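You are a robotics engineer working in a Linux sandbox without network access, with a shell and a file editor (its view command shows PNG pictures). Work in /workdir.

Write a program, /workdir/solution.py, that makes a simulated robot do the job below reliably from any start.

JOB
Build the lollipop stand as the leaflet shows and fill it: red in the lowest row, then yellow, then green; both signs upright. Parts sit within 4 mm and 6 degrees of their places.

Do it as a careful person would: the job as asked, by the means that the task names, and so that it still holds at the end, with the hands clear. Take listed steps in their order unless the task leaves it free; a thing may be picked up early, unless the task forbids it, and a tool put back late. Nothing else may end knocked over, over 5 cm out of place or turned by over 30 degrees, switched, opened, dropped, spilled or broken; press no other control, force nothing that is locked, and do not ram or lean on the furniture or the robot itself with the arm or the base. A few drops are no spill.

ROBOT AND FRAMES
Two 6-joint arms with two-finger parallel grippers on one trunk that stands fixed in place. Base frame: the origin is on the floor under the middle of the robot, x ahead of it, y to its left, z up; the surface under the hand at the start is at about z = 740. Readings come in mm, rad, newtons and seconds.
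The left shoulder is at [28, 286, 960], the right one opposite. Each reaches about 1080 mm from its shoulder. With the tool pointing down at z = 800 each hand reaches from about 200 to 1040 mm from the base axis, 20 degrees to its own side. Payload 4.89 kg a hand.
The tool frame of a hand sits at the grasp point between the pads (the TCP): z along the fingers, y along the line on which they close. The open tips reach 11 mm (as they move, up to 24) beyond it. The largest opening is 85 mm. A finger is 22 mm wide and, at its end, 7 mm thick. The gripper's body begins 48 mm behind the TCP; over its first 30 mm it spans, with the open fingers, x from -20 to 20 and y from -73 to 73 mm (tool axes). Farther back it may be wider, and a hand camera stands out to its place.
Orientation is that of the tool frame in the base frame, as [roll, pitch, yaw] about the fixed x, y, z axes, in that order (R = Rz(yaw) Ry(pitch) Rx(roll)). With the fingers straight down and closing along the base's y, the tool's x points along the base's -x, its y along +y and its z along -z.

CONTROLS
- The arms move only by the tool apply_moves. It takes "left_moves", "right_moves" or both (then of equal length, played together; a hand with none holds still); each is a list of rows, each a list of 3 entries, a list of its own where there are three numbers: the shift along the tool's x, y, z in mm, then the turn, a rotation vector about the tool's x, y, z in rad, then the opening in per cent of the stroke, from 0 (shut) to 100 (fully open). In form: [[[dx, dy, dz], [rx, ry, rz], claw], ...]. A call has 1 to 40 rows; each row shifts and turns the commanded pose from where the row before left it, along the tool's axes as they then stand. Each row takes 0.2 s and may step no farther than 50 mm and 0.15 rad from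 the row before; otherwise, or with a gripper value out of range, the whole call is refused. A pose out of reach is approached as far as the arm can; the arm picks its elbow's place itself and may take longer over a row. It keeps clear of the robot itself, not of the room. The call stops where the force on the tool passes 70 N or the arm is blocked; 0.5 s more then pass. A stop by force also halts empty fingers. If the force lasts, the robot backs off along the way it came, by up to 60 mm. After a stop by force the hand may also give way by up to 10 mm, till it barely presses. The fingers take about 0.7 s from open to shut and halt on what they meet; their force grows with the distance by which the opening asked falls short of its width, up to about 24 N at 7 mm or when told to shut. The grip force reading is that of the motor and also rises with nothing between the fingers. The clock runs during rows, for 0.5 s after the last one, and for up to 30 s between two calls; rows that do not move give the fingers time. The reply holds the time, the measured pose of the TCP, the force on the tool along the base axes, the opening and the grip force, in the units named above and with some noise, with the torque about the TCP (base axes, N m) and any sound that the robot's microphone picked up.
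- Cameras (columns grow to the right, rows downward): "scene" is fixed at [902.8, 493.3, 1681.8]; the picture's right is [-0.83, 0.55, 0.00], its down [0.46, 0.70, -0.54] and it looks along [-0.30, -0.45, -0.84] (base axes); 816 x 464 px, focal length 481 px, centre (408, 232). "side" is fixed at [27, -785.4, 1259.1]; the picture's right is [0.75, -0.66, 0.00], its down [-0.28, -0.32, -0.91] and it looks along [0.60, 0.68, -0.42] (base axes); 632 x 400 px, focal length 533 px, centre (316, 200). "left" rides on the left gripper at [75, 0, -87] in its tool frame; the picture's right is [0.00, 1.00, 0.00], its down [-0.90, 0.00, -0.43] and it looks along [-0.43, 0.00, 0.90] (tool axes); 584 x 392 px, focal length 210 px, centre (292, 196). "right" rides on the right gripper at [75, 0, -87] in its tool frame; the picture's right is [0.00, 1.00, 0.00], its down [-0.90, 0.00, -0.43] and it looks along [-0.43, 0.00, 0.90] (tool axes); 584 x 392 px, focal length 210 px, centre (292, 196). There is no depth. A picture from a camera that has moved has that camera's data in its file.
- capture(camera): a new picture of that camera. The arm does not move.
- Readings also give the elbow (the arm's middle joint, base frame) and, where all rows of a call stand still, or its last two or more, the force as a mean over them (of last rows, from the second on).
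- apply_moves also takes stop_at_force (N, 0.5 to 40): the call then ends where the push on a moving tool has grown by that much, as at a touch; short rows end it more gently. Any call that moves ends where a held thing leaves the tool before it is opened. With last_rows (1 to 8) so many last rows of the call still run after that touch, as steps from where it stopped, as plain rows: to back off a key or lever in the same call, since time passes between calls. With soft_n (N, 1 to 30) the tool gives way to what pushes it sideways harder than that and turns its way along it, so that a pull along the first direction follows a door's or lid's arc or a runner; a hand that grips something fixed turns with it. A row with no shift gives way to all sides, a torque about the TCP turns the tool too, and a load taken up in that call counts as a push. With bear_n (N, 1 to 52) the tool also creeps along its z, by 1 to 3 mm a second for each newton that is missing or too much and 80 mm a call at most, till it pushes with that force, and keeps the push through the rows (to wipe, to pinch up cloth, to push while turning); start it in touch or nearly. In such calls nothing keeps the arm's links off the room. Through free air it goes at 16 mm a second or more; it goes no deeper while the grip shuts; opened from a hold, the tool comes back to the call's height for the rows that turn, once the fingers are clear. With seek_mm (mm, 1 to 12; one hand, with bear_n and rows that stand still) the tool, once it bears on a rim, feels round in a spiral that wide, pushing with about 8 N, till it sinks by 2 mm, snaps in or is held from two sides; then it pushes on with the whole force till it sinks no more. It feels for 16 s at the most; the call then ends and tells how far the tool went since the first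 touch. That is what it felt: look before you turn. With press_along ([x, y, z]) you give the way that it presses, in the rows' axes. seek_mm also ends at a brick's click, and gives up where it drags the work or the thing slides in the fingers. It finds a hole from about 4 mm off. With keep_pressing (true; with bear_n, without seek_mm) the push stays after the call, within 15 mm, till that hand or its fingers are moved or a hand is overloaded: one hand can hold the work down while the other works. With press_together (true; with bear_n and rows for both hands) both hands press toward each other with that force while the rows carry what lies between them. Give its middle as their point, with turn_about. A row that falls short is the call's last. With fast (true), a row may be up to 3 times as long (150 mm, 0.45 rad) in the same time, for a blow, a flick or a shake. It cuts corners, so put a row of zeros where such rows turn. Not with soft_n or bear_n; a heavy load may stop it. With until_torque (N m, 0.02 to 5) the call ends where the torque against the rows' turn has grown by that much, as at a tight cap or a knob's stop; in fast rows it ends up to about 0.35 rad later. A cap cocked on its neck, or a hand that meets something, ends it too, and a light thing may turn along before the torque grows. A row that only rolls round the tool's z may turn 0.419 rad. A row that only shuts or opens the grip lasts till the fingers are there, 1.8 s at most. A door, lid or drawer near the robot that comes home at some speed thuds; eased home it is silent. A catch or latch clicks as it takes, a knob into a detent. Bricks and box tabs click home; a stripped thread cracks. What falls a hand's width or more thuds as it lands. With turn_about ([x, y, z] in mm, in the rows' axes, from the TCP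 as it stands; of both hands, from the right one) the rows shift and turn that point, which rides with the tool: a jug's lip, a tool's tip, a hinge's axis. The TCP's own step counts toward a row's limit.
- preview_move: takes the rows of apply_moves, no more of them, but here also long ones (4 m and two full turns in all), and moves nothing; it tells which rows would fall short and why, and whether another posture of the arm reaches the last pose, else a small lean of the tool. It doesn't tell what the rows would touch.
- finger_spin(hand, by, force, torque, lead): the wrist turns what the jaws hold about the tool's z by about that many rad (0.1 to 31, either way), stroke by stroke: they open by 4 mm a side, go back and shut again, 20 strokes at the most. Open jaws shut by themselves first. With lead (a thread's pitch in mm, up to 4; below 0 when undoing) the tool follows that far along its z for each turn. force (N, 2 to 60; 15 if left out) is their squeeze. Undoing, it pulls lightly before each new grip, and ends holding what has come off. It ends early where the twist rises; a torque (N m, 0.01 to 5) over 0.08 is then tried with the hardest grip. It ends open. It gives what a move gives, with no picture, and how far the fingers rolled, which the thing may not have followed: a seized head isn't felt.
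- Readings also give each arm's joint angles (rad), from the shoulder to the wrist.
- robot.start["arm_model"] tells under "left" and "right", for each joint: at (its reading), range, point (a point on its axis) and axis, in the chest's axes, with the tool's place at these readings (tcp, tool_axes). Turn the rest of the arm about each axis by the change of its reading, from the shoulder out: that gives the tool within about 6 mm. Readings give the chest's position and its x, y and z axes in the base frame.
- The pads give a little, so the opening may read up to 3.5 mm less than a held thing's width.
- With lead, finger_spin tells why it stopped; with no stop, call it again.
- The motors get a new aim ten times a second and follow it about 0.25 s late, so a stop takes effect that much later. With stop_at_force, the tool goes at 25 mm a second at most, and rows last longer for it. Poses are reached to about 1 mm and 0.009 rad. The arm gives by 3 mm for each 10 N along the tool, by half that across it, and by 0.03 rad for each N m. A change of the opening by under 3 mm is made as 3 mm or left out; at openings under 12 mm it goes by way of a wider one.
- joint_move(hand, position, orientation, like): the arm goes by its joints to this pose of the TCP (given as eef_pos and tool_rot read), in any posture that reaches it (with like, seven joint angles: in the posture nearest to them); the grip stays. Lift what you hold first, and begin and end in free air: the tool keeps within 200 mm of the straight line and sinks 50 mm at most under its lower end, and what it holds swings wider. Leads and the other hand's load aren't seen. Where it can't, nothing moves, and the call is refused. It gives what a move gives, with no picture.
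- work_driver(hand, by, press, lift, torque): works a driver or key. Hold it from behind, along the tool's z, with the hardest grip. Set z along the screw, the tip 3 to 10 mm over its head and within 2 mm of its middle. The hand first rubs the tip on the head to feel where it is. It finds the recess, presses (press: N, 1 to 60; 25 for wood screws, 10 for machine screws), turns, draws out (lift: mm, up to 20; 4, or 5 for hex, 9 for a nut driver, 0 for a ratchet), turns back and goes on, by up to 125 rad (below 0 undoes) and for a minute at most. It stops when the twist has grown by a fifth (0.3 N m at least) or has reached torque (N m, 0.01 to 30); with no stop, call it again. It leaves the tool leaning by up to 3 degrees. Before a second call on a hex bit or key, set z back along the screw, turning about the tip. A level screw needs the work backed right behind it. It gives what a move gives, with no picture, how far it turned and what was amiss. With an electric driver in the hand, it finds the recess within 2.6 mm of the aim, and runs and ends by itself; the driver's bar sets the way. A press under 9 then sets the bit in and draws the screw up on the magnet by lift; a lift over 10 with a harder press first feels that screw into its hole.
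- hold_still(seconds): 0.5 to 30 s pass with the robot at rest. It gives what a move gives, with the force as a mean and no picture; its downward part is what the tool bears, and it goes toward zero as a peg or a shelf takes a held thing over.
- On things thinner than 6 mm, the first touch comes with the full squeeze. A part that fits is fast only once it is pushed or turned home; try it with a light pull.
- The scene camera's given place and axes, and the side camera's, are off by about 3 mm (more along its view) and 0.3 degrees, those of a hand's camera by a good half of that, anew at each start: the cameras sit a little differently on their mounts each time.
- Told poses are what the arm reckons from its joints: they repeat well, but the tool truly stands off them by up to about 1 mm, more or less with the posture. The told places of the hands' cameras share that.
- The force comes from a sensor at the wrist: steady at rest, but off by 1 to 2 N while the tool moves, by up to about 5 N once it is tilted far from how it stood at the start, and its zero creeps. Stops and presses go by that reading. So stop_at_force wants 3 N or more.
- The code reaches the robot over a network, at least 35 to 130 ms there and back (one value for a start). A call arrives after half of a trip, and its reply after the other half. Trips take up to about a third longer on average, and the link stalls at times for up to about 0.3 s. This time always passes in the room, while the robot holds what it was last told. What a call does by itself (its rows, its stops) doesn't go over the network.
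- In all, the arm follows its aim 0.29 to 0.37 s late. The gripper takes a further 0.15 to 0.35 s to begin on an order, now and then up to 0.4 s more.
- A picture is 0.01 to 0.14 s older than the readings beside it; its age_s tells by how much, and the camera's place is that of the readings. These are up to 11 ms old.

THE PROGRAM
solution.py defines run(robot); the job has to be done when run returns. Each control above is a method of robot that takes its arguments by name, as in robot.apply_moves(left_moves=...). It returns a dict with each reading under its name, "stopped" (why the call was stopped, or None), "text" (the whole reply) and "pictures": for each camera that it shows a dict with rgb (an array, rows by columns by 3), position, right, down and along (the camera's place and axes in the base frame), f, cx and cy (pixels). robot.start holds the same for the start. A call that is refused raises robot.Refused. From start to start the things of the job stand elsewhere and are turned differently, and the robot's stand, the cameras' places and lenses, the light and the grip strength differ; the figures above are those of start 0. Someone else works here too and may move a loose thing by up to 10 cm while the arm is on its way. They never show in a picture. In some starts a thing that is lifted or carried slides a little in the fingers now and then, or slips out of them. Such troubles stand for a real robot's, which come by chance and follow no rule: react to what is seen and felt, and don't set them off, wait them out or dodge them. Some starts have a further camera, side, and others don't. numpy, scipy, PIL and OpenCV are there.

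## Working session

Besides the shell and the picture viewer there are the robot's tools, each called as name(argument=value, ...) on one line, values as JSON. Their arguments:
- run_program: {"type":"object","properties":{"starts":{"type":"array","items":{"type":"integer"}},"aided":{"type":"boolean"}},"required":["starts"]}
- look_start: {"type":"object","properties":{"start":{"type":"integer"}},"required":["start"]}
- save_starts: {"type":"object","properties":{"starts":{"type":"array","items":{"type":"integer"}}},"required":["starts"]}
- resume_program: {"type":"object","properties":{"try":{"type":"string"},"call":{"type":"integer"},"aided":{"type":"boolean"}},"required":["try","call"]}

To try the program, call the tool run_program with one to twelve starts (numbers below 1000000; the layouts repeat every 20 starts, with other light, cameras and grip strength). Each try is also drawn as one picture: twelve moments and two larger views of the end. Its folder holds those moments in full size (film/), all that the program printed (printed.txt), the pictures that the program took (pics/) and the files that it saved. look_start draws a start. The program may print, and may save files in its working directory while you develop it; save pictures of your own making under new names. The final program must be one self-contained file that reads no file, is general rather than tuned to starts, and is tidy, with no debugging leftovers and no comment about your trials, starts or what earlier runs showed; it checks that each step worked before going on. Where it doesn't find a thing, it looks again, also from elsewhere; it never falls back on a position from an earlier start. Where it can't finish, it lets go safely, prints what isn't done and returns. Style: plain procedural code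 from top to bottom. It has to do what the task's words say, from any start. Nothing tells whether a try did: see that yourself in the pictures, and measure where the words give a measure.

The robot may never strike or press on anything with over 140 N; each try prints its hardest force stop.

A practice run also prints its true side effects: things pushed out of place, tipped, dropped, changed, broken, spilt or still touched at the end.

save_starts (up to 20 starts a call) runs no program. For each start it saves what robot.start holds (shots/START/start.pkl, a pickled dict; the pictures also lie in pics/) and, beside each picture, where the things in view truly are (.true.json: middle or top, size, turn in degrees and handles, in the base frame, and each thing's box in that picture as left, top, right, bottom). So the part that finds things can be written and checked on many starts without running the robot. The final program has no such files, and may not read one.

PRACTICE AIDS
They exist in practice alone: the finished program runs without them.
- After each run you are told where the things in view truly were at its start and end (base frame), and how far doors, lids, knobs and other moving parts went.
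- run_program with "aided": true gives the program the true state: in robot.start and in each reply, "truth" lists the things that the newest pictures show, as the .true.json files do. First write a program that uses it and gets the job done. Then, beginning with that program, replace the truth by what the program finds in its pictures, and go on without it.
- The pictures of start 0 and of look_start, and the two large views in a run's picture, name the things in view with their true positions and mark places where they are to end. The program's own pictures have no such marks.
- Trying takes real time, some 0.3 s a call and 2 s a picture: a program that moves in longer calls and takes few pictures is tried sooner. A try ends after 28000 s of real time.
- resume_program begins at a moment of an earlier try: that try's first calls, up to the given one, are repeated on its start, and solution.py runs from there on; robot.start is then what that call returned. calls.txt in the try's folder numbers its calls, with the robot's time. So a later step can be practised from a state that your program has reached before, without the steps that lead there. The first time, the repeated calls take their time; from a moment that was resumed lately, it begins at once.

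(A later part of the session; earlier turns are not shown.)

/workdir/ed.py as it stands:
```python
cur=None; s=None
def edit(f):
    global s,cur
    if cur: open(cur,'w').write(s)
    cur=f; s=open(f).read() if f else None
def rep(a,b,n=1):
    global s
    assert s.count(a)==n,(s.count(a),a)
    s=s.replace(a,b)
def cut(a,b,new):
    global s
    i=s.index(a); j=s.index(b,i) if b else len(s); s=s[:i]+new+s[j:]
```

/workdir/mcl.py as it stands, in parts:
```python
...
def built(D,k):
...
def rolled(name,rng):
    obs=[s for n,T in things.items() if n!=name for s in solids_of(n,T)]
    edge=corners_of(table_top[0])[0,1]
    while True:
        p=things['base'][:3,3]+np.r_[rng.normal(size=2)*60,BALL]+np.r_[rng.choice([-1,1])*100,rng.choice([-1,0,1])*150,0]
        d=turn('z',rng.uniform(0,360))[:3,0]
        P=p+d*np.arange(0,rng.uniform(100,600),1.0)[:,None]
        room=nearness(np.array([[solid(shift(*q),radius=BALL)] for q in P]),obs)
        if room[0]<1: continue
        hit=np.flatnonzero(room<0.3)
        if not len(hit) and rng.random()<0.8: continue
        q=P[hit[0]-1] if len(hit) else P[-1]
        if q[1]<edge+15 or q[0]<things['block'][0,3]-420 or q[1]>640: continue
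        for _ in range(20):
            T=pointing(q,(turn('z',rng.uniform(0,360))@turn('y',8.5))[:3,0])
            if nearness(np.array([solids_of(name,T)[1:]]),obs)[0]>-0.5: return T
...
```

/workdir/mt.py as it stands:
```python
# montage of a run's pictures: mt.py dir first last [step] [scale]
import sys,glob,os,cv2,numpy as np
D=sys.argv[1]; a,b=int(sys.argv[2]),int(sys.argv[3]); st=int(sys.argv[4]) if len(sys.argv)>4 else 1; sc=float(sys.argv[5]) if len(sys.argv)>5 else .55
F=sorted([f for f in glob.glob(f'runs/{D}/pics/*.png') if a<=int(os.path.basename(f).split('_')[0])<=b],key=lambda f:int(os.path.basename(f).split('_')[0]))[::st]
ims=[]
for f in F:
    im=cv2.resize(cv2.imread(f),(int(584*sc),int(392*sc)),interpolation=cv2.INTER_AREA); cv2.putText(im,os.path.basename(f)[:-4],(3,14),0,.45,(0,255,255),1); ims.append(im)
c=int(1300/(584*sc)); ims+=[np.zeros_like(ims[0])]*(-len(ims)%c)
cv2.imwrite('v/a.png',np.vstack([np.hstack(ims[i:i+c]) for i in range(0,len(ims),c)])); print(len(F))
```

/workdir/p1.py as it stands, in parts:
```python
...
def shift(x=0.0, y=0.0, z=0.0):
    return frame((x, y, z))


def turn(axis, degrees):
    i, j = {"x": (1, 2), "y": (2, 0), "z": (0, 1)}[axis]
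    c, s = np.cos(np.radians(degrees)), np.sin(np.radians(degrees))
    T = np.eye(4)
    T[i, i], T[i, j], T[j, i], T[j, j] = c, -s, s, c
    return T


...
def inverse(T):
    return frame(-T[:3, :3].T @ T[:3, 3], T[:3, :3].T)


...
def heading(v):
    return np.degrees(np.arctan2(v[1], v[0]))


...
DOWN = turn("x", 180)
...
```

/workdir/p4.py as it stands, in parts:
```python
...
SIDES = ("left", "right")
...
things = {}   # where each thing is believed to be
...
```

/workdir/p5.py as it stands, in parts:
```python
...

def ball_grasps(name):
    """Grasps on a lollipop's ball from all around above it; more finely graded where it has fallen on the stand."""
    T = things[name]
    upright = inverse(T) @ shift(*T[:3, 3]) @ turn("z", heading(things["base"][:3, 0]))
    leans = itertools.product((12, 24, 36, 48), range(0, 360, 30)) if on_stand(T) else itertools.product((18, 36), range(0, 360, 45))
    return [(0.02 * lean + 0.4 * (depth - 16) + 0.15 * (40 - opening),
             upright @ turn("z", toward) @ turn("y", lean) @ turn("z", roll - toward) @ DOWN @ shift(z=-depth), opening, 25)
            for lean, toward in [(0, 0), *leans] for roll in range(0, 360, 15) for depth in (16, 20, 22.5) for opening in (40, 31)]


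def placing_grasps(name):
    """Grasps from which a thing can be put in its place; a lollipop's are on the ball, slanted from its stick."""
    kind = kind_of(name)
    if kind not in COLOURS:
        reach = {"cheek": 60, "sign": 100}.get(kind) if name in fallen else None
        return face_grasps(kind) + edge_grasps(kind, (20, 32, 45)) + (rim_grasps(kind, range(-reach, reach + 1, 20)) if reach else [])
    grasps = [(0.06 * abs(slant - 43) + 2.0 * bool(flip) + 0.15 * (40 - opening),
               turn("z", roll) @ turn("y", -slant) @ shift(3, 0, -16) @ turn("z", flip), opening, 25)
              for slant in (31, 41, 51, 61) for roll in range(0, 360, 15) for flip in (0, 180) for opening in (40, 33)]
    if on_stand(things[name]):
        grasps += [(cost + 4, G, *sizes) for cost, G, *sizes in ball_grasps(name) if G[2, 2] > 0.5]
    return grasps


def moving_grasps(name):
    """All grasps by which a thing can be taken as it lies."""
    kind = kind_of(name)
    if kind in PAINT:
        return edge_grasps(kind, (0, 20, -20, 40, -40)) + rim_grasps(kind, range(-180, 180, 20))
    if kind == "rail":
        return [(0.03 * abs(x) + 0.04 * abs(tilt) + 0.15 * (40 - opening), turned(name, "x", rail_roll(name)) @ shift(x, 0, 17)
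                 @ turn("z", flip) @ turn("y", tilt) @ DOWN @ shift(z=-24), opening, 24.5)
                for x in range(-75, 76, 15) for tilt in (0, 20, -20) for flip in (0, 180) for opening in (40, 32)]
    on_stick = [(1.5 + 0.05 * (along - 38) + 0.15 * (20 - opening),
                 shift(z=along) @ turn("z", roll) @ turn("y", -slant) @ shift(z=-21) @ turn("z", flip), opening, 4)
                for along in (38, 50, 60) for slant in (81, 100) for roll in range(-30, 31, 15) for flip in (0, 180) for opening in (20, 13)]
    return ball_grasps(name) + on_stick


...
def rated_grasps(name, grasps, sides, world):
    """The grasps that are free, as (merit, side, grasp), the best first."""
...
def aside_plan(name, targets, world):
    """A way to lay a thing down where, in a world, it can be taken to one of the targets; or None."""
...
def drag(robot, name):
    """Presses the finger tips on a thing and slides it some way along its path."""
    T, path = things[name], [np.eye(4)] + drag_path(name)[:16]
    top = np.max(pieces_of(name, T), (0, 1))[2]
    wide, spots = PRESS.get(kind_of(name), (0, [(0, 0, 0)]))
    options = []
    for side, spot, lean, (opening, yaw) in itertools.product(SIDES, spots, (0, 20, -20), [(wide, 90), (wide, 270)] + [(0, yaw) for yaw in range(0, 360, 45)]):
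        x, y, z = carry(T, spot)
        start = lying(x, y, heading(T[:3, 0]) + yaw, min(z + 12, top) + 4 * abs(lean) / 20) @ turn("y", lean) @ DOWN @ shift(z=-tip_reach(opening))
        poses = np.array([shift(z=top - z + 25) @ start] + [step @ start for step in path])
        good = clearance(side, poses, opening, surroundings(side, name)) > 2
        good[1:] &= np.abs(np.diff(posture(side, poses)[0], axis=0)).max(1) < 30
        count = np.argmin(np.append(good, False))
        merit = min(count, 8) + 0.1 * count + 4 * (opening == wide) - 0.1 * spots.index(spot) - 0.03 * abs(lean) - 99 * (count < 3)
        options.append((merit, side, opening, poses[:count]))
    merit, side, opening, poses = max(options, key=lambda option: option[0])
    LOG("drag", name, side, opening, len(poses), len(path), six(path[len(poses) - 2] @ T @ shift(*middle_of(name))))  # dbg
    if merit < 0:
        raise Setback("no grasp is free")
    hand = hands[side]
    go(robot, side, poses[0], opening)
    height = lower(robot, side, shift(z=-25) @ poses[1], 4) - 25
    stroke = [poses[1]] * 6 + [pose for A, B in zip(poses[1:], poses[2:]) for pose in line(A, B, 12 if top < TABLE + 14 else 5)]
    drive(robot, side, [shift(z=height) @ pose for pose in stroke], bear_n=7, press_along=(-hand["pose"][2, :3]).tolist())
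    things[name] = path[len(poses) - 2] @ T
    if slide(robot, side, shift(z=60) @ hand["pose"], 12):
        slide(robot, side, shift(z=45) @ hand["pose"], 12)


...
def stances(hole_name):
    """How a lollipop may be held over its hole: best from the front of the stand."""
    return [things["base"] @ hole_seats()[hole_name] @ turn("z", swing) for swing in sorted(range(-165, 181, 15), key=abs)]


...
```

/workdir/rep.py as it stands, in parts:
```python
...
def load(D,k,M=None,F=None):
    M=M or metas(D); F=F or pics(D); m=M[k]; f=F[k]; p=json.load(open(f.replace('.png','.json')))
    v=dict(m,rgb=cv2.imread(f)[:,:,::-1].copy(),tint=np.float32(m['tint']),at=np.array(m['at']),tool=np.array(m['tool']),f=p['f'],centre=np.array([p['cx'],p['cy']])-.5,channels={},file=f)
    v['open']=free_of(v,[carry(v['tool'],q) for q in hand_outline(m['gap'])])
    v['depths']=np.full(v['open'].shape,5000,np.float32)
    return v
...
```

View /workdir/v/a.png

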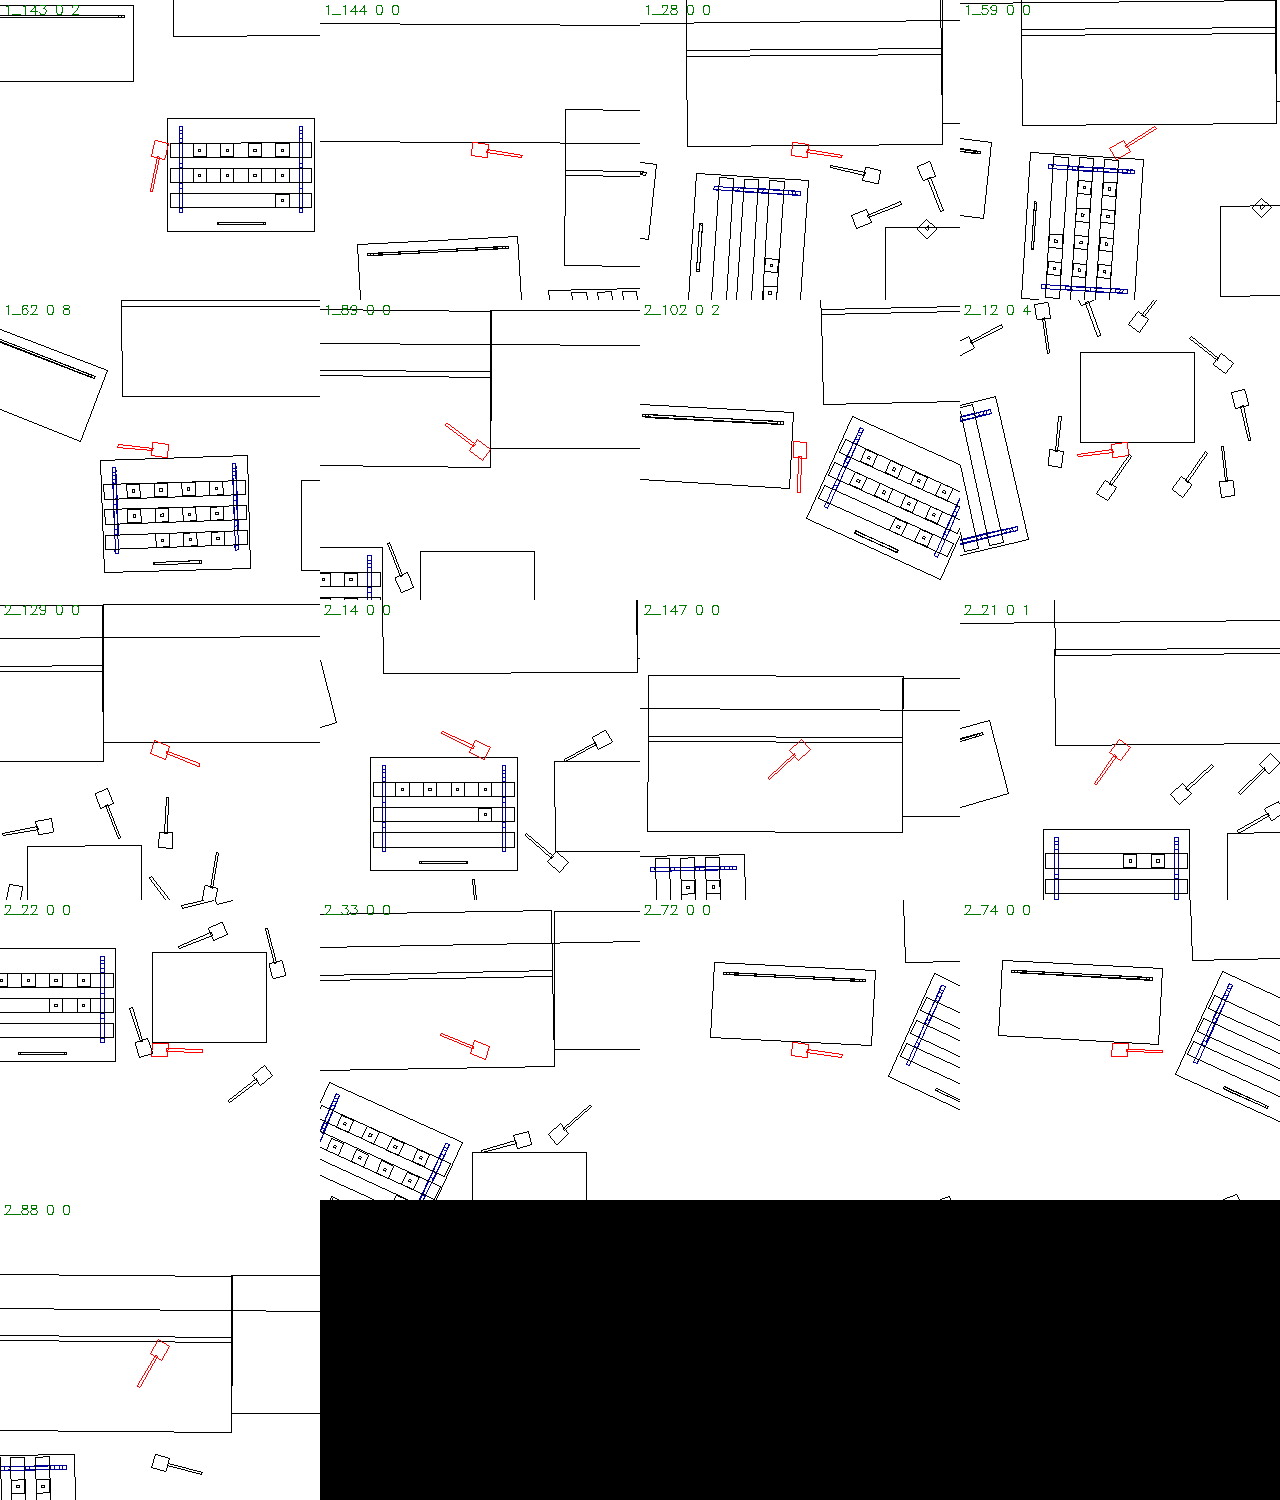

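```bash
cd /workdir && export OMP_NUM_THREADS=1 && python - <<'E'
exec(open('ed.py').read())
edit('p5.py')
cut('def ball_grasps(name):','def placing_grasps','''def ball_grasps(name):
    """Grasps on a lollipop's ball from all around above it."""
    T = things[name]
    upright = inverse(T) @ shift(*T[:3, 3]) @ turn("z", heading(things["base"][:3, 0]))
    leans = [(0, 0), *itertools.product((12, 24, 36, 48), range(0, 360, 30))]
    tools = [(lean, upright @ turn("z", toward) @ turn("y", lean) @ turn("z", roll - toward) @ DOWN) for lean, toward in leans for roll in range(0, 360, 15)]
    return [(0.02 * lean + 0.4 * (depth - 16) + 0.15 * (40 - opening), tool @ shift(z=-depth), opening, 25)
            for lean, tool in tools for depth in (16, 20, 22.5) for opening in (40, 31)]


''')
rep('''    return ball_grasps(name) + on_stick
''','''    centred = ball_grasps(name)
    return centred + on_stick + [(cost + 5, G @ shift(x), opening, width) for cost, G, opening, width in centred if opening < 35 for x in (-6.5, 6.5)]
''')
rep('''spots, (0, 20, -20), [(wide''','''spots, (0, 20, -20, 38, -38), [(wide''')
edit(None)
E
sed -i 's/if q\[1\]<edge+15 or/if q[0]>things["leaflet"][0,3] and abs(q[1]-things["leaflet"][1,3])<215 or q[1]<edge+15 or/; s/T=pointing(q,(turn(.z.,rng.uniform(0,360))/T=pointing(q,(turn("z",heading(d)+rng.choice([-90,90])+rng.normal()*20)/' mcl.py
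cat > t18.py <<'E'
__name__='x'
exec(open('mcl.py').read())
for f in sorted(glob.glob('st/mcl_*.pkl')):
    D,k,T=pickle.load(open(f,'rb')); hole,name=built(D,k); things[name]=T; t=time.time()
    r=rated_grasps(name,moving_grasps(name),SIDES,things); t=time.time()-t
    way=aside_plan(name,stances(hole),things)
    try: drag(None,name)
    except Dry: how='DRAG'
    except Setback: how='NONE'
    print(f,len(r),r and round(r[0][0],1),round(t,1),way and round(way['merit'],1),how,flush=True)
E
python t18.py
```

```text
st/mcl_1_143.pkl 6 -2.3 2.7 -2.3 DRAG
st/mcl_1_144.pkl 1 -8.9 0.3 -8.9 NONE
st/mcl_1_28.pkl 0 [] 1.6 None NONE
st/mcl_1_59.pkl 0 [] 2.1 None NONE
st/mcl_1_62.pkl 19 -0.7 1.9 -0.7 DRAG
st/mcl_1_89.pkl 0 [] 0.8 None NONE
st/mcl_2_102.pkl 8 -3.0 1.6 -3.0 DRAG
st/mcl_2_12.pkl 20 -2.0 1.5 -2.0 DRAG
st/mcl_2_129.pkl 0 [] 0.7 None DRAG
st/mcl_2_14.pkl 0 [] 1.4 None NONE
st/mcl_2_147.pkl 0 [] 0.5 None NONE
st/mcl_2_21.pkl 1 -2.1 0.4 -3.5 DRAG
st/mcl_2_22.pkl 0 [] 1.5 None DRAG
st/mcl_2_33.pkl 0 [] 0.8 None NONE
st/mcl_2_72.pkl 37 -6.5 1.1 -6.5 DRAG
st/mcl_2_74.pkl 46 -6.7 1.3 -7.6 DRAG
st/mcl_2_88.pkl 0 [] 0.6 None NONE
```

```bash
cd /workdir && cat runs/052_start217/printed.txt; echo; head -8 runs/056_start237/printed.txt; python - <<'E'
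import json,glob,os
import numpy as np
for D in ('runs/052_start217','runs/056_start237'):
    F=sorted(glob.glob(D+'/pics/*.json'),key=lambda f:int(os.path.basename(f).split('_')[0]))
    print([os.path.basename(f)[:5] for f in F[4:60]])
E
python mt.py 056_start237 40 130 1 0.44
```

```text
freeing the lollipops: it slipped out of the fingers
freeing the lollipops: it slipped out of the fingers
freeing the lollipops: there is no clear way
red lollipop 3: it slipped out of the fingers
red lollipop 3: it slipped out of the fingers
The stand is built and filled.

freeing the lollipops: it slipped out of the fingers
yellow lollipop 3: it is not where it was seen
yellow lollipop 4: no grasp is free
red lollipop 2: it slipped out of the fingers
red lollipop 2: it slipped out of the fingers
red lollipop 4: no loose one is to be seen
red lollipop 4: no loose one is to be seen
red lollipop 4: no loose one is to be seen
['003_l', '007_l', '011_r', '013_r', '017_r', '019_r', '022_r', '024_r', '027_r', '029_r', '035_l', '037_l', '040_l', '042_l', '048_r', '050_r', '053_r', '055_r', '063_l', '086_l', '088_l', '093_r', '095_r', '097_r', '099_r', '103_r', '105_r', '107_r', '109_r', '115_l', '136_l', '138_l', '143_r', '145_r', '147_r', '149_r', '153_r', '155_r', '157_r', '159_r', '163_r', '173_r', '175_r', '177_r', '179_r', '184_l', '187_l', '192_r', '194_r', '196_r', '198_r', '203_r', '227_r', '230_r', '233_r', '235_r']
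['003_l', '007_l', '012_r', '015_r', '017_r', '021_r', '025_r', '027_r', '030_r', '033_r', '040_l', '042_l', '045_l', '047_l', '054_r', '056_r', '059_r', '061_r', '068_l', '093_l', '097_l', '101_r', '103_r', '106_r', '109_r', '112_r', '114_r', '116_r', '118_r', '121_r', '123_r', '125_r', '127_r', '132_l', '134_l', '137_l', '139_l', '141_l', '144_l', '148_l', '157_l', '167_l', '169_l', '172_l', '174_l', '176_l', '178_l', '181_l', '183_l', '185_l', '187_l', '189_l', '199_l', '217_l', '220_l', '223_l']
23
```

View /workdir/v/a.png

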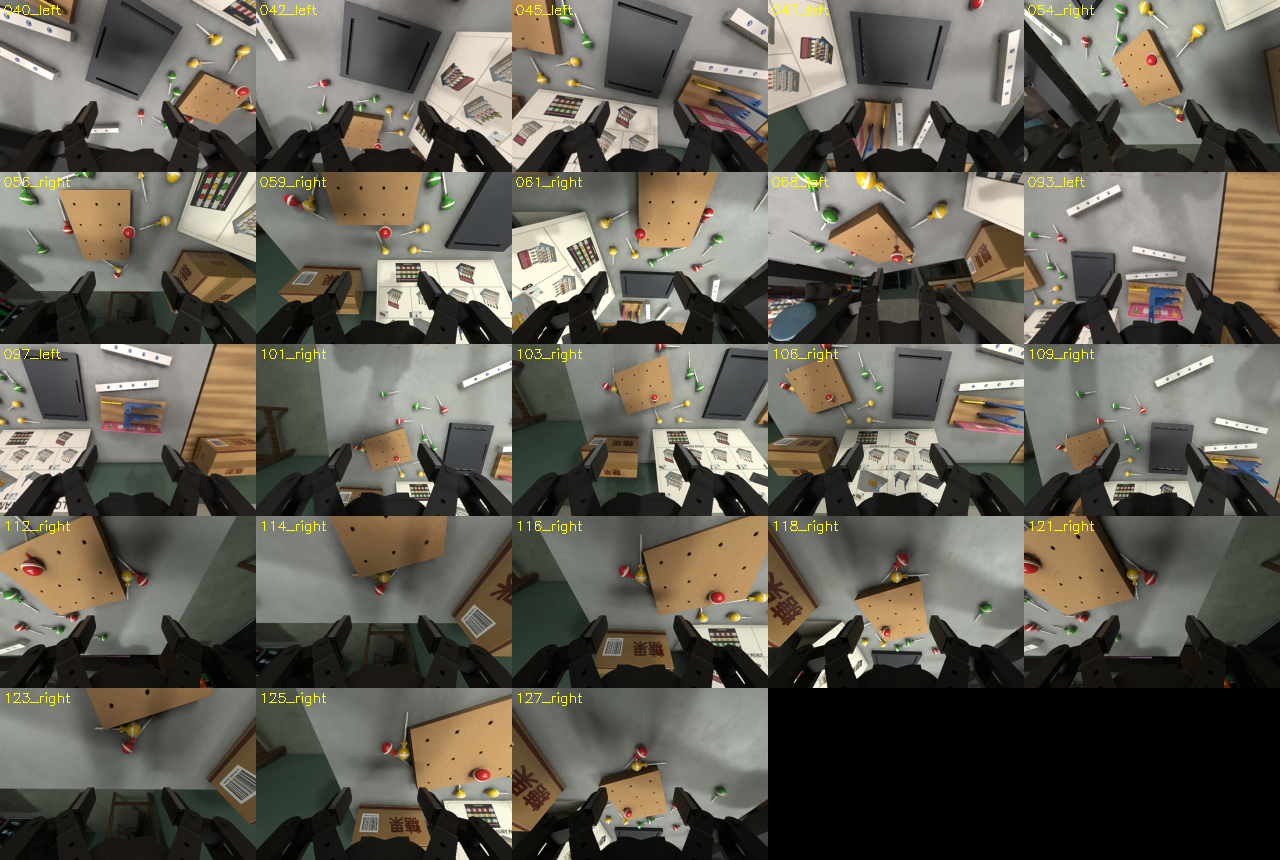

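```bash
cd /workdir; cat dbg.py; ls -d runs/04[1-9]* runs/05[01]*; sed -n 1,70p runs/051_start97/log.txt | cut -c1-190
```

```text
import json
LAST={}; META=[]
def LOG(*a):
    with open('log.txt','a') as f: print(*a,file=f)
np.set_printoptions(precision=1, suppress=True, linewidth=200)
def six(T):
    return np.concatenate([T[:3, 3], Rotation.from_matrix(T[:3, :3]).as_rotvec(degrees=True)])
def log(side, n, options, reply, aim):
    h = hands[side]; LAST['r']=reply; LAST['n']=LAST.get('n',0)+1
    o={k:v for k,v in options.items() if k!='press_along'}
    LOG(f"   .{LAST['n']} {side[0]} t{reply['time']:.0f} n{n} {o or ''} at{h['pose'][:3,3]} err{six(inverse(aim) @ h['pose'])} F{reply[side + '_wrist_force']} gap{h['gap']}",
          reply['stopped'] or '', [l for l in reply['text'].split('\n') if 'sound' in l.lower() or 'seek' in l.lower()] or '')
def truths(reply=None):
    t=(reply or LAST['r']).get('truth') or []
    return t['things'] if isinstance(t,dict) else t
def snap(view, reply):
    import sys
    LAST['n']=LAST.get('n',0)+1; LAST['p']=reply
    f=sys._getframe(2); who=f.f_code.co_name+'<'+f.f_back.f_code.co_name
    h=hands[view['side']]
    LOG(f"   #{LAST['n']} picture {len(META)} {who}")
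    META.append(dict(n=LAST['n'],side=view['side'],who=who,at=view['at'].tolist(),tool=view['tool'].tolist(),gap=h['gap'],tint=h['tint'].tolist(),holds=h['holds'],
        things={k:v.round(4).tolist() for k,v in things.items()},seats=list(seats),truth=[{a:x[a] for a in('name','centre','yaw','tilt')} for x in truths(reply)]))
    with open('meta.jsonl','a') as g: g.write(json.dumps(META[-1])+'\n')
TRUE={'cheek':('stepped cheek',80),'plate':('price plate',21),'rail':('white rail',12.5),'sign':('pink sign',47.5),'red':('strawberry lollipop',29),'yellow':('lemon lollipop',29),'base':('stand base',9),'green':('x',0)}
def off(name,T):
    n,z=TRUE[kind_of(name)]; E=T@shift(z=z); c=[t for t in truths(LAST['p']) if t['name']==n]
    if not c: return ''
    x=min(c,key=lambda x:np.linalg.norm(x['centre']-E[:3,3]))
    return f"truth{carry(inverse(E),x['centre'])}t{x['tilt']}"
runs/041_start17
runs/042_start37
runs/042_start57
runs/043_start37
runs/043_start77
runs/044_start37
runs/045_start77
runs/046_start37
runs/047_start77
runs/048_start37
runs/049_start77
runs/050_start117
runs/051_start137
runs/051_start37
runs/051_start77
runs/051_start97
   .1 r t3 n9  at[ 399.9 -599.7 1099.8] err[ 0.1  0.3  0.2 -0.2 -0.1  0. ] F[0.0, 0.3, 0.2] gap85.1  
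   .2 l t4 n3  at[ 560.1  260.4 1061. ] err[ 0.2  0.4 -1.  -0.1 -0.3 -0. ] F[0.5, -0.2, 0.3] gap85.1  
   #3 picture 0 survey<learn_table
   .4 l t6 n5  at[ 739.7  259.4 1057.9] err[ 0.3 -0.6  2.1  0.3  0.4  0.1] F[-0.2, -0.5, 0.2] gap85.1  
   .5 l t7 n1  at[ 740.2  259.9 1060.2] err[-0.2 -0.1 -0.2 -0.  -0.1  0.1] F[-0.6, -0.2, -0.4] gap85.1  
   #6 picture 1 survey<learn_table
   .7 l t10 n11  at[ 398.7  598.5 1100.8] err[ 1.3 -1.5 -0.8 -0.3 -0.1 -0.4] F[-0.2, -0.3, 0.3] gap85.1  
   .8 l t11 n1  at[ 399.8  601.  1100.6] err[ 0.2  1.  -0.6  0.2  0.2 -0. ] F[-0.3, -0.5, -0.3] gap85.1  
   .9 r t14 n6  at[ 559.5 -400.  1060.5] err[ 0.6  0.  -0.4  0.1 -0.1  0. ] F[-0.2, -0.3, 0.9] gap85.1  
   #10 picture 2 survey<learn_table
   .11 r t15 n5  at[ 740.5 -400.9 1059.2] err[-0.5 -0.9  0.8 -0.1  0.4  0. ] F[-0.3, 0.1, 0.3] gap85.1  
   .12 r t16 n1  at[ 739.9 -400.3 1060.5] err[ 0.1 -0.3 -0.5 -0.1 -0.4  0. ] F[-0.2, 0.0, -0.3] gap85.1  
   #13 picture 3 survey<learn_table
   .14 r t19 n7  at[ 740.2  -99.4 1059. ] err[-0.2  0.6  1.   0.2  0.1  0.1] F[-0.2, -0.2, 0.1] gap85.1  
   #15 picture 4 survey<learn_table
   .16 r t21 n5  at[ 560.3 -100.3 1060.8] err[-0.1 -0.3 -0.9 -0.  -0.2  0.1] F[-0.2, 0.5, 1.0] gap85.1  
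   #17 picture 5 survey<learn_table
leaflet 1.0 [824. -88. 740.   0.   0.   0.]
base 0.87 [652.  32. 740.   0.   0.  84.]
rack 0.63 [748. 324. 740.   0.   0.  -6.]
   .18 r t26 n12  at[653.1  -7.2 939.7] err[ 0.8 -0.5  0.3  0.2 -0.  -0.3] F[0.0, -0.3, 0.5] gap85.1  
   #19 picture 6 calibrate<learn_table
   .20 r t29 n11  at[691.2  26.1 939.5] err[ 0.4 -0.6  0.5  0.1  0.   0.1] F[0.2, -0.3, 0.2] gap85.1  
   #21 picture 7 calibrate<learn_table
   .22 r t33 n13  at[657.2  71.6 939.5] err[ 0.1  0.1  0.5 -0.3 -0.2  0.1] F[0.3, -0.5, 0.3] gap85.1  
   #23 picture 8 calibrate<learn_table
   .24 r t36 n11  at[614.1  44.8 939.8] err[ 0.  -0.7  0.2  0.3  0.2  0.1] F[0.4, 0.2, 0.2] gap85.1  
   #25 picture 9 calibrate<learn_table
cal right 1.0 [ 0.2 -0.1  0.7  0.1  0.   0. ] [649.9  27.5 740.    0.    0.   86.3]
   .26 r t42 n22  at[ 399.4 -600.1 1102.3] err[ 0.6 -0.1 -2.3  0.2 -0.1  0. ] F[0.1, 0.2, 0.1] gap85.1  
   .27 r t42 n1  at[ 400.3 -599.6 1099.6] err[-0.3  0.4  0.4  0.3  0.   0. ] F[0.1, 0.0, 0.0] gap85.1  
   .28 l t48 n22  at[610.3  12.  938.8] err[-2.6  0.   1.2  0.2  0.1  0.2] F[0.0, 0.0, 0.1] gap85.1  
   .29 l t49 n1  at[612.9  13.3 939.9] err[ 0.3 -0.2  0.1  0.1  0.1  0.1] F[-0.3, -0.2, 0.0] gap85.1  
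   #30 picture 10 calibrate<learn_table
   .31 l t52 n11  at[658. -11. 940.] err[ 0.6  0.3  0.   0.2 -0.1  0.1] F[-0.4, -0.3, -0.3] gap85.1  
   #32 picture 11 calibrate<learn_table
   .33 l t55 n13  at[688.8  34.7 939.6] err[ 0.5 -0.6  0.4  0.2 -0.  -0. ] F[-0.6, -0.8, -0.1] gap85.1  
   #34 picture 12 calibrate<learn_table
   .35 l t59 n11  at[648.9  68.3 939.7] err[-0.8  0.1  0.3  0.2  0.1 -0.1] F[-0.3, -0.4, 0.1] gap85.1  
   #36 picture 13 calibrate<learn_table
cal left 1.0 [ 0.9 -0.1 -4.6 -0.3  0.1  0. ] [648.9  28.  740.    0.    0.   86.4]
slot [np.float32(-0.008402348), np.float32(1.3637152)]
block 0.83 [ 612. -296.  740.    0.    0.  176.]
edge -332.99999999999994 39.137352
rail 0 34 [634.6 299.5 740.    0.    0.   93.8]
rail 0 20 [320.6  69.6 740.    0.    0.  112.7]
rail 0 15 [536.5 333.9 740.    0.    0.   77.5]
green [ 452.5 -215.   753. ] [ 450.4 -219.3  752.5] [0.18, 0.98, -0.08] 0.91 0.68
green [ 600.  -172.5  753. ] [ 598.9 -171.5  752.5] [-0.97, -0.2, -0.13] 0.93 0.86
green [ 642.5 -125.   753. ] [ 643.4 -122.9  752.5] [-0.88, -0.46, -0.14] 0.93 0.81
green [ 402.5 -362.5  753. ] [ 402.9 -364.5  752.5] [-0.17, 0.98, -0.08] 0.91 0.78
yellow [ 700.  -157.5  753. ] [ 701.  -160.8  752.5] [0.37, -0.92, -0.1] 0.94 0.81
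yellow [ 775. -175.  753.] [ 773.3 -178.8  752.5] [0.22, 0.96, -0.16] 0.93 0.83
yellow [ 642.5 -447.5  753. ] [ 647.4 -452.9  752.5] [-0.8, 0.59, -0.1] 0.87 0.78
yellow [ 777.5 -270.   753. ] [ 780.1 -269.2  752.5] [-0.92, -0.38, -0.13] 0.9 0.75
red [472.5 -95.  753. ] [469.1 -95.9 752.5] [-0.87, -0.47, -0.13] 0.91 0.82
red [ 685.  -272.5  820. ] [ 683.7 -270.3  821.6] [0.02, -0.03, -1.0] 0.91 0.12
red [ 515.  -287.5  753. ] [ 516.  -292.3  752.5] [-0.02, 0.99, -0.1] 0.89 0.74
red [ 637.5 -487.5  753. ] [ 636.2 -488.5  752.5] [0.63, 0.76, -0.13] 0.81 0.38
red [ 640.  -467.5  767. ] [ 636.2 -488.5  752.5] [0.63, 0.76, -0.13] 0.81 0.38
red [490. -80. 781.] [469.1 -95.9 752.5] [-0.87, -0.47, -0.13] 0.91 0.82
red [ 520.  -267.5  767. ] [ 516.  -292.3  752.5] [-0.02, 0.99, -0.1] 0.89 0.74
   .37 l t92 n14  at[ 400.1  598.9 1101.9] err[-0.1 -1.1 -1.9 -0.   0.  -0.1] F[0.1, -0.2, 0.0] gap85.1  
   .38 l t93 n1  at[ 399.8  600.2 1100.9] err[ 0.2  0.2 -0.9 -0.2  0.1 -0.2] F[-0.3, -0.7, 0.1] gap85.1  
   .39 r t98 n17  at[ 700.1 -319.   926.1] err[ 0.4 -1.  -1.3  0.1  0.1 -0.2] F[-0.8, -0.3, 1.2] gap85.1  
   .40 r t99 n1  at[ 700.3 -319.5  924.3] err[ 0.2  0.   0.2  0.   0.3 -0.2] F[-1.0, -0.3, 1.4] gap85.1  
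   #41 picture 14 look<find_lollipops
   .42 r t101 n6  at[ 683.7 -279.6  937. ] err[-0.1 -0.  -0.4  0.3 -0.1  0.5] F[0.2, 0.5, -0.1] gap85.1  
   #43 picture 15 look<find_lollipops
   .44 r t104 n13  at[ 693.4 -270.7  936.3] err[-0.3 -0.4  0.4  0.5  0.  -0.3] F[0.4, -0.2, -0.6] gap85.1  
```

```bash
cd /workdir && for s in 37 77 97 137; do echo "=== $s"; grep -v '^   #' runs/051_start$s/log.txt | awk '/===== freeing/{f=1} /===== clearing/{f=0} f' | grep '^block\|^way\|!!!\|^pre\|force\|^doubt red\|blocked' | grep -v "stop_at_force': [48]} at.*gap[0-9.]*  $" | cut -c1-170 | head -40; tail -2 runs/051_start$s/printed.txt; done
```

```text
=== 37
way left red 4 6.5 [  6.4 -11.1 -10.1 -21.4 -37.1 -57.3] 40 [ 685.7 -268.9  821.4]
pre 0.94 0.34 [-0.6 -1.  -0.  -0.6 -0.   0. ] truth[-0.3  0.8  2.4]t0
   .58 r t143 n15 {'stop_at_force': 6} at[ 643.8 -304.8  794.4] err[ -8.3  -0.8 -18.4  -0.   -0.1   0.2] F[1.4, -0.7, 2.1] gap0.0 stopped in row 11 (right hand): the forc
!!!!! freeing the lollipops it slipped out of the fingers
block 0.88 [ 620. -300.  740.    0.    0.   12.]
doubt red [ 687.  -264.2  822.6] [ 687.1 -263.3  821.6] [0.03, 0.01, -1.0] 0.97 0.3
way left red 4 6.7 [ 11.1  -6.4 -10.1 -10.7 -40.  -28.7] 40 [ 687.1 -263.3  821.6]
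pre 0.94 0.58 [-0.1 -0.9 -0.  -0.4  0.  -0. ] truth[-0.7  0.3  2.6]t1
   .104 r t257 n15 {'stop_at_force': 6} at[ 651.8 -305.9  794.1] err[ -8.   -0.9 -18.2  -0.   -0.4  -0.1] F[1.4, -1.3, 1.4] gap0.0 stopped in row 11 (right hand): the for
!!!!! freeing the lollipops it slipped out of the fingers
block 0.9 [ 636. -312.  740.    0.    0.   20.]
doubt red [ 690.8 -260.9  822.7] [ 691.2 -260.8  821.5] [0.05, 0.03, -1.0] 0.97 0.3
way left red 4 6.6 [ 11.1  -6.4 -10.1 -10.7 -40.  -28.7] 40 [ 691.2 -260.8  821.5]
pre 0.93 0.69 [-0.4 -0.9 -0.  -0.6  0.   0. ] truth[-1.6  0.6  2.5]t2
   .152 r t375 n15 {'stop_at_force': 6} at[ 662.3 -307.8  794.2] err[ -8.3  -0.4 -18.1   0.1  -0.1  -0. ] F[1.8, -0.7, 2.2] gap0.0 stopped in row 11 (right hand): the for
   .155 l t380 n6  at[ 696.5 -249.7  841.4] err[23.3 -1.5 26.4  0.5  1.7 -0.3] F[1.2, 2.4, 8.0] gap22.4 stopped in row 4 (right hand): the force on the tool passed its li
!!!!! freeing the lollipops it slipped out of the fingers
block 0.89 [ 624. -316.  740.    0.    0.   12.]
doubt red [ 638.3 -487.2  752.5] [ 638.7 -486.2  752.5] [0.68, 0.72, -0.13] 0.95 0.63
doubt red [ 688.  -281.4  822.4] [ 687.7 -280.7  821.3] [0.08, 0.02, -1.0] 0.97 0.25
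way left red 4 6.5 [  9.   -9.  -10.1 -16.1 -38.8 -43. ] 40 [ 687.7 -280.7  821.3]
pre 0.94 0.5 [-0.1 -0.8 -0.  -1.1 -0.  -0. ] truth[-0.2  0.1  2.4]t5
   .207 r t514 n15 {'stop_at_force': 6} at[ 654.3 -321.6  794.3] err[ -8.6   0.6 -18.1   0.   -0.3  -0.1] F[1.2, -0.6, 1.9] gap0.0 stopped in row 11 (right hand): the for
block 0.88 [ 636. -324.  740.    0.    0.   20.]
doubt red [ 640.8 -487.9  749.9] [ 638.8 -486.4  752.5] [0.69, 0.71, -0.12] 0.95 0.67
freeing the lollipops: it slipped out of the fingers
freeing the lollipops: it slipped out of the fingers
=== 77
way left red 4 6.9 [ 12.8   0.  -10.1   0.  -41.    0. ] 40 [ 684.9 -269.7  821.3]
pre 0.94 0.29 [ 0.4 -1.4  0.  -1.   0.   0. ] truth[-0.5  0.5  2.3]t0
   .55 r t135 n16 {'stop_at_force': 6} at[ 643.  -304.3  794.1] err[ -8.9   0.1 -17.8  -0.1  -0.1   0. ] F[0.8, -1.3, 1.7] gap0.0 stopped in row 12 (right hand): the forc
!!!!! freeing the lollipops it slipped out of the fingers
block 0.92 [ 612. -300.  740.    0.    0.    0.]
way left red 1 6.6 [  9.   -9.  -10.1 -16.1 -38.8 -43. ] 40 [ 686.  -276.8  822. ]
pre 0.9 0.06 [ 0.5 -2.7 -0.4  0.5  0.   0. ] truth[ 2.2 -1.5  3. ]t1
   .89 r t226 n16 {'stop_at_force': 6} at[ 641.7 -318.4  787.9] err[ -0.9  13.1 -13.2  -0.2  -0.1   0.3] F[1.2, -1.6, 4.4] gap0.0 stopped in row 12 (right hand): the forc
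!!!!! freeing the lollipops it slipped out of the fingers
block 0.91 [ 612. -300.  740.    0.    0.  176.]
doubt red [ 682.7 -279.9  822.4] [ 682.5 -280.2  821.4] [0.04, -0.01, -1.0] 0.97 0.25
way left red 4 6.0 [  -9.    -9.   -10.1  -47.8  -19.8 -127.9] 40 [ 682.5 -280.2  821.4]
pre 0.94 0.15 [-2.  -0.1 -0.   0.5  0.   0. ] truth[1.5 0.  2.4]t3
   .135 r t336 n16 {'stop_at_force': 6} at[ 638.1 -318.7  787.9] err[ -0.7  13.2 -13.   -0.4  -0.    0.2] F[1.3, -1.1, 3.7] gap0.0 stopped in row 12 (right hand): the for
!!!!! freeing the lollipops it slipped out of the fingers
block 0.9 [ 616. -300.  740.    0.    0.    4.]
doubt red [ 684.1 -274.5  822.9] [ 684.2 -274.   821. ] [0.06, 0.01, -1.0] 0.97 0.28
way left red 4 6.4 [  6.4 -11.1 -10.1 -21.4 -37.1 -57.3] 40 [ 684.2 -274.   821. ]
pre 0.94 0.11 [-1.4 -0.6 -0.1 -1.   0.   0. ] truth[ 1.5 -0.6  2.1]t3
   .182 r t450 n16 {'stop_at_force': 6} at[ 646.7 -311.4  794. ] err[ -8.5  -1.1 -17.9   0.1  -0.3  -0.2] F[0.9, -1.4, 1.9] gap0.0 stopped in row 11 (right hand): the for
   .185 l t456 n6  at[ 687.2 -264.3  859.4] err[10.1 -0.5 13.7  0.7 -0.1  0.3] F[-0.3, 1.2, 0.9] gap0.0 stopped in row 6 (right hand): the force on the tool passed its li
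!!!!! freeing the lollipops it slipped out of the fingers
block 0.92 [ 616. -284.  740.    0.    0.  176.]
doubt red [ 688.2 -268.5  821.8] [ 688.  -266.8  821.3] [0.07, -0.0, -1.0] 0.97 0.25
way left red 4 6.3 [  3.3 -12.3 -10.1 -26.8 -34.9 -71.6] 40 [ 688.  -266.8  821.3]
pre 0.94 0.44 [-1.2 -1.4 -0.1 -0.2 -0.  -0. ] truth[-0.3  0.7  2.3]t3
   .228 r t564 n15 {'stop_at_force': 6} at[ 645.4 -299.3  794.2] err[ -7.6  -0.5 -18.5   0.2   0.   -0.1] F[0.6, -1.4, 1.8] gap0.0 stopped in row 11 (right hand): the for
!!!!! freeing the lollipops it slipped out of the fingers
block 0.93 [ 612. -280.  740.    0.    0.  176.]
freeing the lollipops: it slipped out of the fingers
freeing the lollipops: it slipped out of the fingers
=== 97
way left red 4 6.5 [  6.4 -11.1 -10.1 -21.4 -37.1 -57.3] 40 [ 684.8 -270.   821.2]
pre 0.92 0.1 [-1.2 -1.2 -0.  -2.9 -0.  -0. ] truth[ 0.5 -1.4  2.2]t0
   .59 r t144 n16 {'stop_at_force': 6} at[ 642.3 -305.6  794.1] err[ -8.3  -0.4 -18.1  -0.1   0.1   0.2] F[0.1, -0.7, 1.2] gap0.0 stopped in row 11 (right hand): the forc
!!!!! freeing the lollipops it slipped out of the fingers
block 0.92 [ 620. -304.  740.    0.    0.    4.]
doubt red [ 690.3 -276.9  823.2] [ 690.6 -276.1  821.3] [0.05, -0.01, -1.0] 0.97 0.19
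doubt red [ 636.3 -488.3  752.5] [ 637.  -487.   752.5] [0.63, 0.76, -0.13] 0.95 0.8
way left red 3 6.2 [ -3.3 -12.3 -10.1 -37.4 -28.7 -99.9] 40 [ 690.6 -276.1  821.3]
pre 0.93 0.32 [-1.9  0.3 -0.1 -2.6 -0.   0. ] truth[ 1.  -2.5  2.3]t2
   .116 r t285 n15 {'stop_at_force': 6} at[ 651.2 -313.8  794.1] err[ -7.8  -0.1 -18.3  -0.1  -0.3   0.1] F[0.1, -0.1, 1.3] gap0.0 stopped in row 11 (right hand): the for
!!!!! freeing the lollipops it slipped out of the fingers
block 0.92 [ 624. -304.  740.    0.    0.    0.]
doubt red [ 690.5 -279.5  822. ] [ 691.1 -279.8  821.2] [0.1, 0.01, -0.99] 0.97 0.26
way left red 4 6.3 [  6.4 -11.1 -10.1 -21.4 -37.1 -57.3] 40 [ 691.1 -279.8  821.2]
pre 0.93 0.5 [-0.7 -1.3 -0.1 -1.5 -0.  -0. ] truth[ 0.5 -0.1  2.4]t5
   .159 r t401 n16 {'stop_at_force': 6} at[ 653.5 -315.3  794.3] err[ -8.5  -0.6 -18.2   0.2  -0.    0.2] F[-0.2, -0.9, 0.7] gap0.0 stopped in row 11 (right hand): the fo
   .163 l t409 n17  at[ 688.7 -270.6  863.5] err[ 75.2 -13.5  97.8   1.2   1.   -0.7] F[0.6, 0.1, -1.4] gap0.0 stopped in row 3 (right hand): the force on the tool passed
!!!!! freeing the lollipops it slipped out of the fingers
block 0.91 [ 620. -312.  740.    0.    0.    4.]
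doubt red [ 687.5 -285.5  822.9] [ 687.9 -284.2  821.5] [0.1, 0.01, -0.99] 0.97 0.24
doubt red [ 638.5 -487.3  752.4] [ 637.1 -487.2  752.5] [0.64, 0.76, -0.13] 0.95 0.81
way left red 3 6.3 [  6.4 -11.1 -10.1 -21.4 -37.1 -57.3] 40 [ 687.9 -284.2  821.5]
pre 0.94 0.32 [-0.8 -1.9 -0.1 -1.1  0.  -0. ] truth[0.6 0.4 2.8]t6
   .213 r t537 n15 {'stop_at_force': 6} at[ 651.6 -321.4  794.2] err[ -8.2  -0.2 -18.2  -0.1   0.    0.1] F[-0.1, -0.5, 0.7] gap0.0 stopped in row 11 (right hand): the fo
   .216 l t544 n6  at[ 689.5 -274.   874.9] err[ 1.   1.5  2.7 -0.7 -1.4 -0. ] F[0.5, -0.2, -0.9] gap0.0 stopped in row 6 (right hand): the force on the tool passed its l
!!!!! freeing the lollipops it slipped out of the fingers
block 0.92 [ 624. -316.  740.    0.    0.    8.]
doubt red [ 686.3 -280.8  822.4] [ 686.4 -280.9  821.3] [0.11, 0.02, -0.99] 0.97 0.17
way left red 4 6.4 [  9.   -9.  -10.1 -16.1 -38.8 -43. ] 40 [ 686.4 -280.9  821.3]
pre 0.94 0.39 [-0.3 -1.6 -0.  -1.1 -0.   0. ] truth[0.6 0.7 2.6]t6
   .260 r t656 n15 {'stop_at_force': 6} at[ 654.4 -321.1  794.2] err[ -8.1   0.4 -18.2  -0.1   0.    0.1] F[0.2, -0.6, 1.5] gap0.0 stopped in row 10 (right hand): the for
!!!!! freeing the lollipops it slipped out of the fingers
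block 0.89 [ 636. -328.  740.    0.    0.   24.]
doubt red [ 690.1 -279.4  822.3] [ 690.  -279.2  821.8] [0.08, 0.05, -1.0] 0.97 0.19
doubt red [ 639.7 -489.1  749.9] [ 637.4 -487.3  752.5] [0.66, 0.74, -0.13] 0.95 0.59
way left red 3 6.7 [ 12.3  -3.3 -10.1  -5.4 -40.8 -14.4] 40 [ 690.  -279.2  821.8]
pre 0.91 0.33 [ 1.2 -1.9  0.1  2.3  0.   0. ] truth[-1.2  2.3  2.7]t4
   .313 r t789 n15 {'stop_at_force': 6} at[ 665.3 -326.6  794.1] err[ -8.   -0.5 -18.2  -0.    0.    0. ] F[-0.2, -0.6, 1.3] gap0.0 stopped in row 11 (right hand): the fo
!!!!! freeing the lollipops it slipped out of the fingers
block 0.88 [ 636. -336.  740.    0.    0.   24.]
freeing the lollipops: it slipped out of the fingers
freeing the lollipops: it slipped out of the fingers
=== 137
way left red 3 6.5 [  3.3 -12.3 -10.1 -26.8 -34.9 -71.6] 40 [ 684.3 -268.2  821.6]
pre 0.93 0.14 [ 2.  -1.9  0.  -2.4  0.  -0. ] truth[-1.3  1.4  2.6]t0
   .67 r t164 n15 {'stop_at_force': 6} at[ 643.1 -303.6  794. ] err[ -8.4  -0.8 -17.9   0.1   0.    0.3] F[-0.8, 1.0, 1.8] gap0.0 stopped in row 11 (right hand): the forc
   .70 l t169 n6  at[ 693.4 -256.6  831. ] err[30.6 -0.4 32.3  0.  -0.4  0.1] F[0.5, -11.5, -5.9] gap25.2 stopped in row 2 (right hand): the force on the tool passed its 
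!!!!! freeing the lollipops it slipped out of the fingers
block 0.9 [ 628. -292.  740.    0.    0.    8.]
doubt red [ 690.6 -259.5  823.5] [ 690.8 -259.3  821.6] [0.1, 0.01, -0.99] 0.97 0.26
way left red 4 6.3 [  6.4 -11.1 -10.1 -21.4 -37.1 -57.3] 40 [ 690.8 -259.3  821.6]
pre 0.94 0.45 [ 2.7 -1.5  0.3 -1.6 -0.  -0. ] truth[-1.6  1.7  2.6]t6
   .118 r t284 n15 {'stop_at_force': 6} at[ 656.5 -297.8  793.8] err[ -8.1   0.2 -17.8   0.2  -0.1   0.2] F[-0.4, 0.9, 1.4] gap0.0 stopped in row 11 (right hand): the for
!!!!! freeing the lollipops it slipped out of the fingers
block 0.88 [ 628. -288.  740.    0.    0.    4.]
freeing the lollipops: it slipped out of the fingers
freeing the lollipops: it slipped out of the fingers
```

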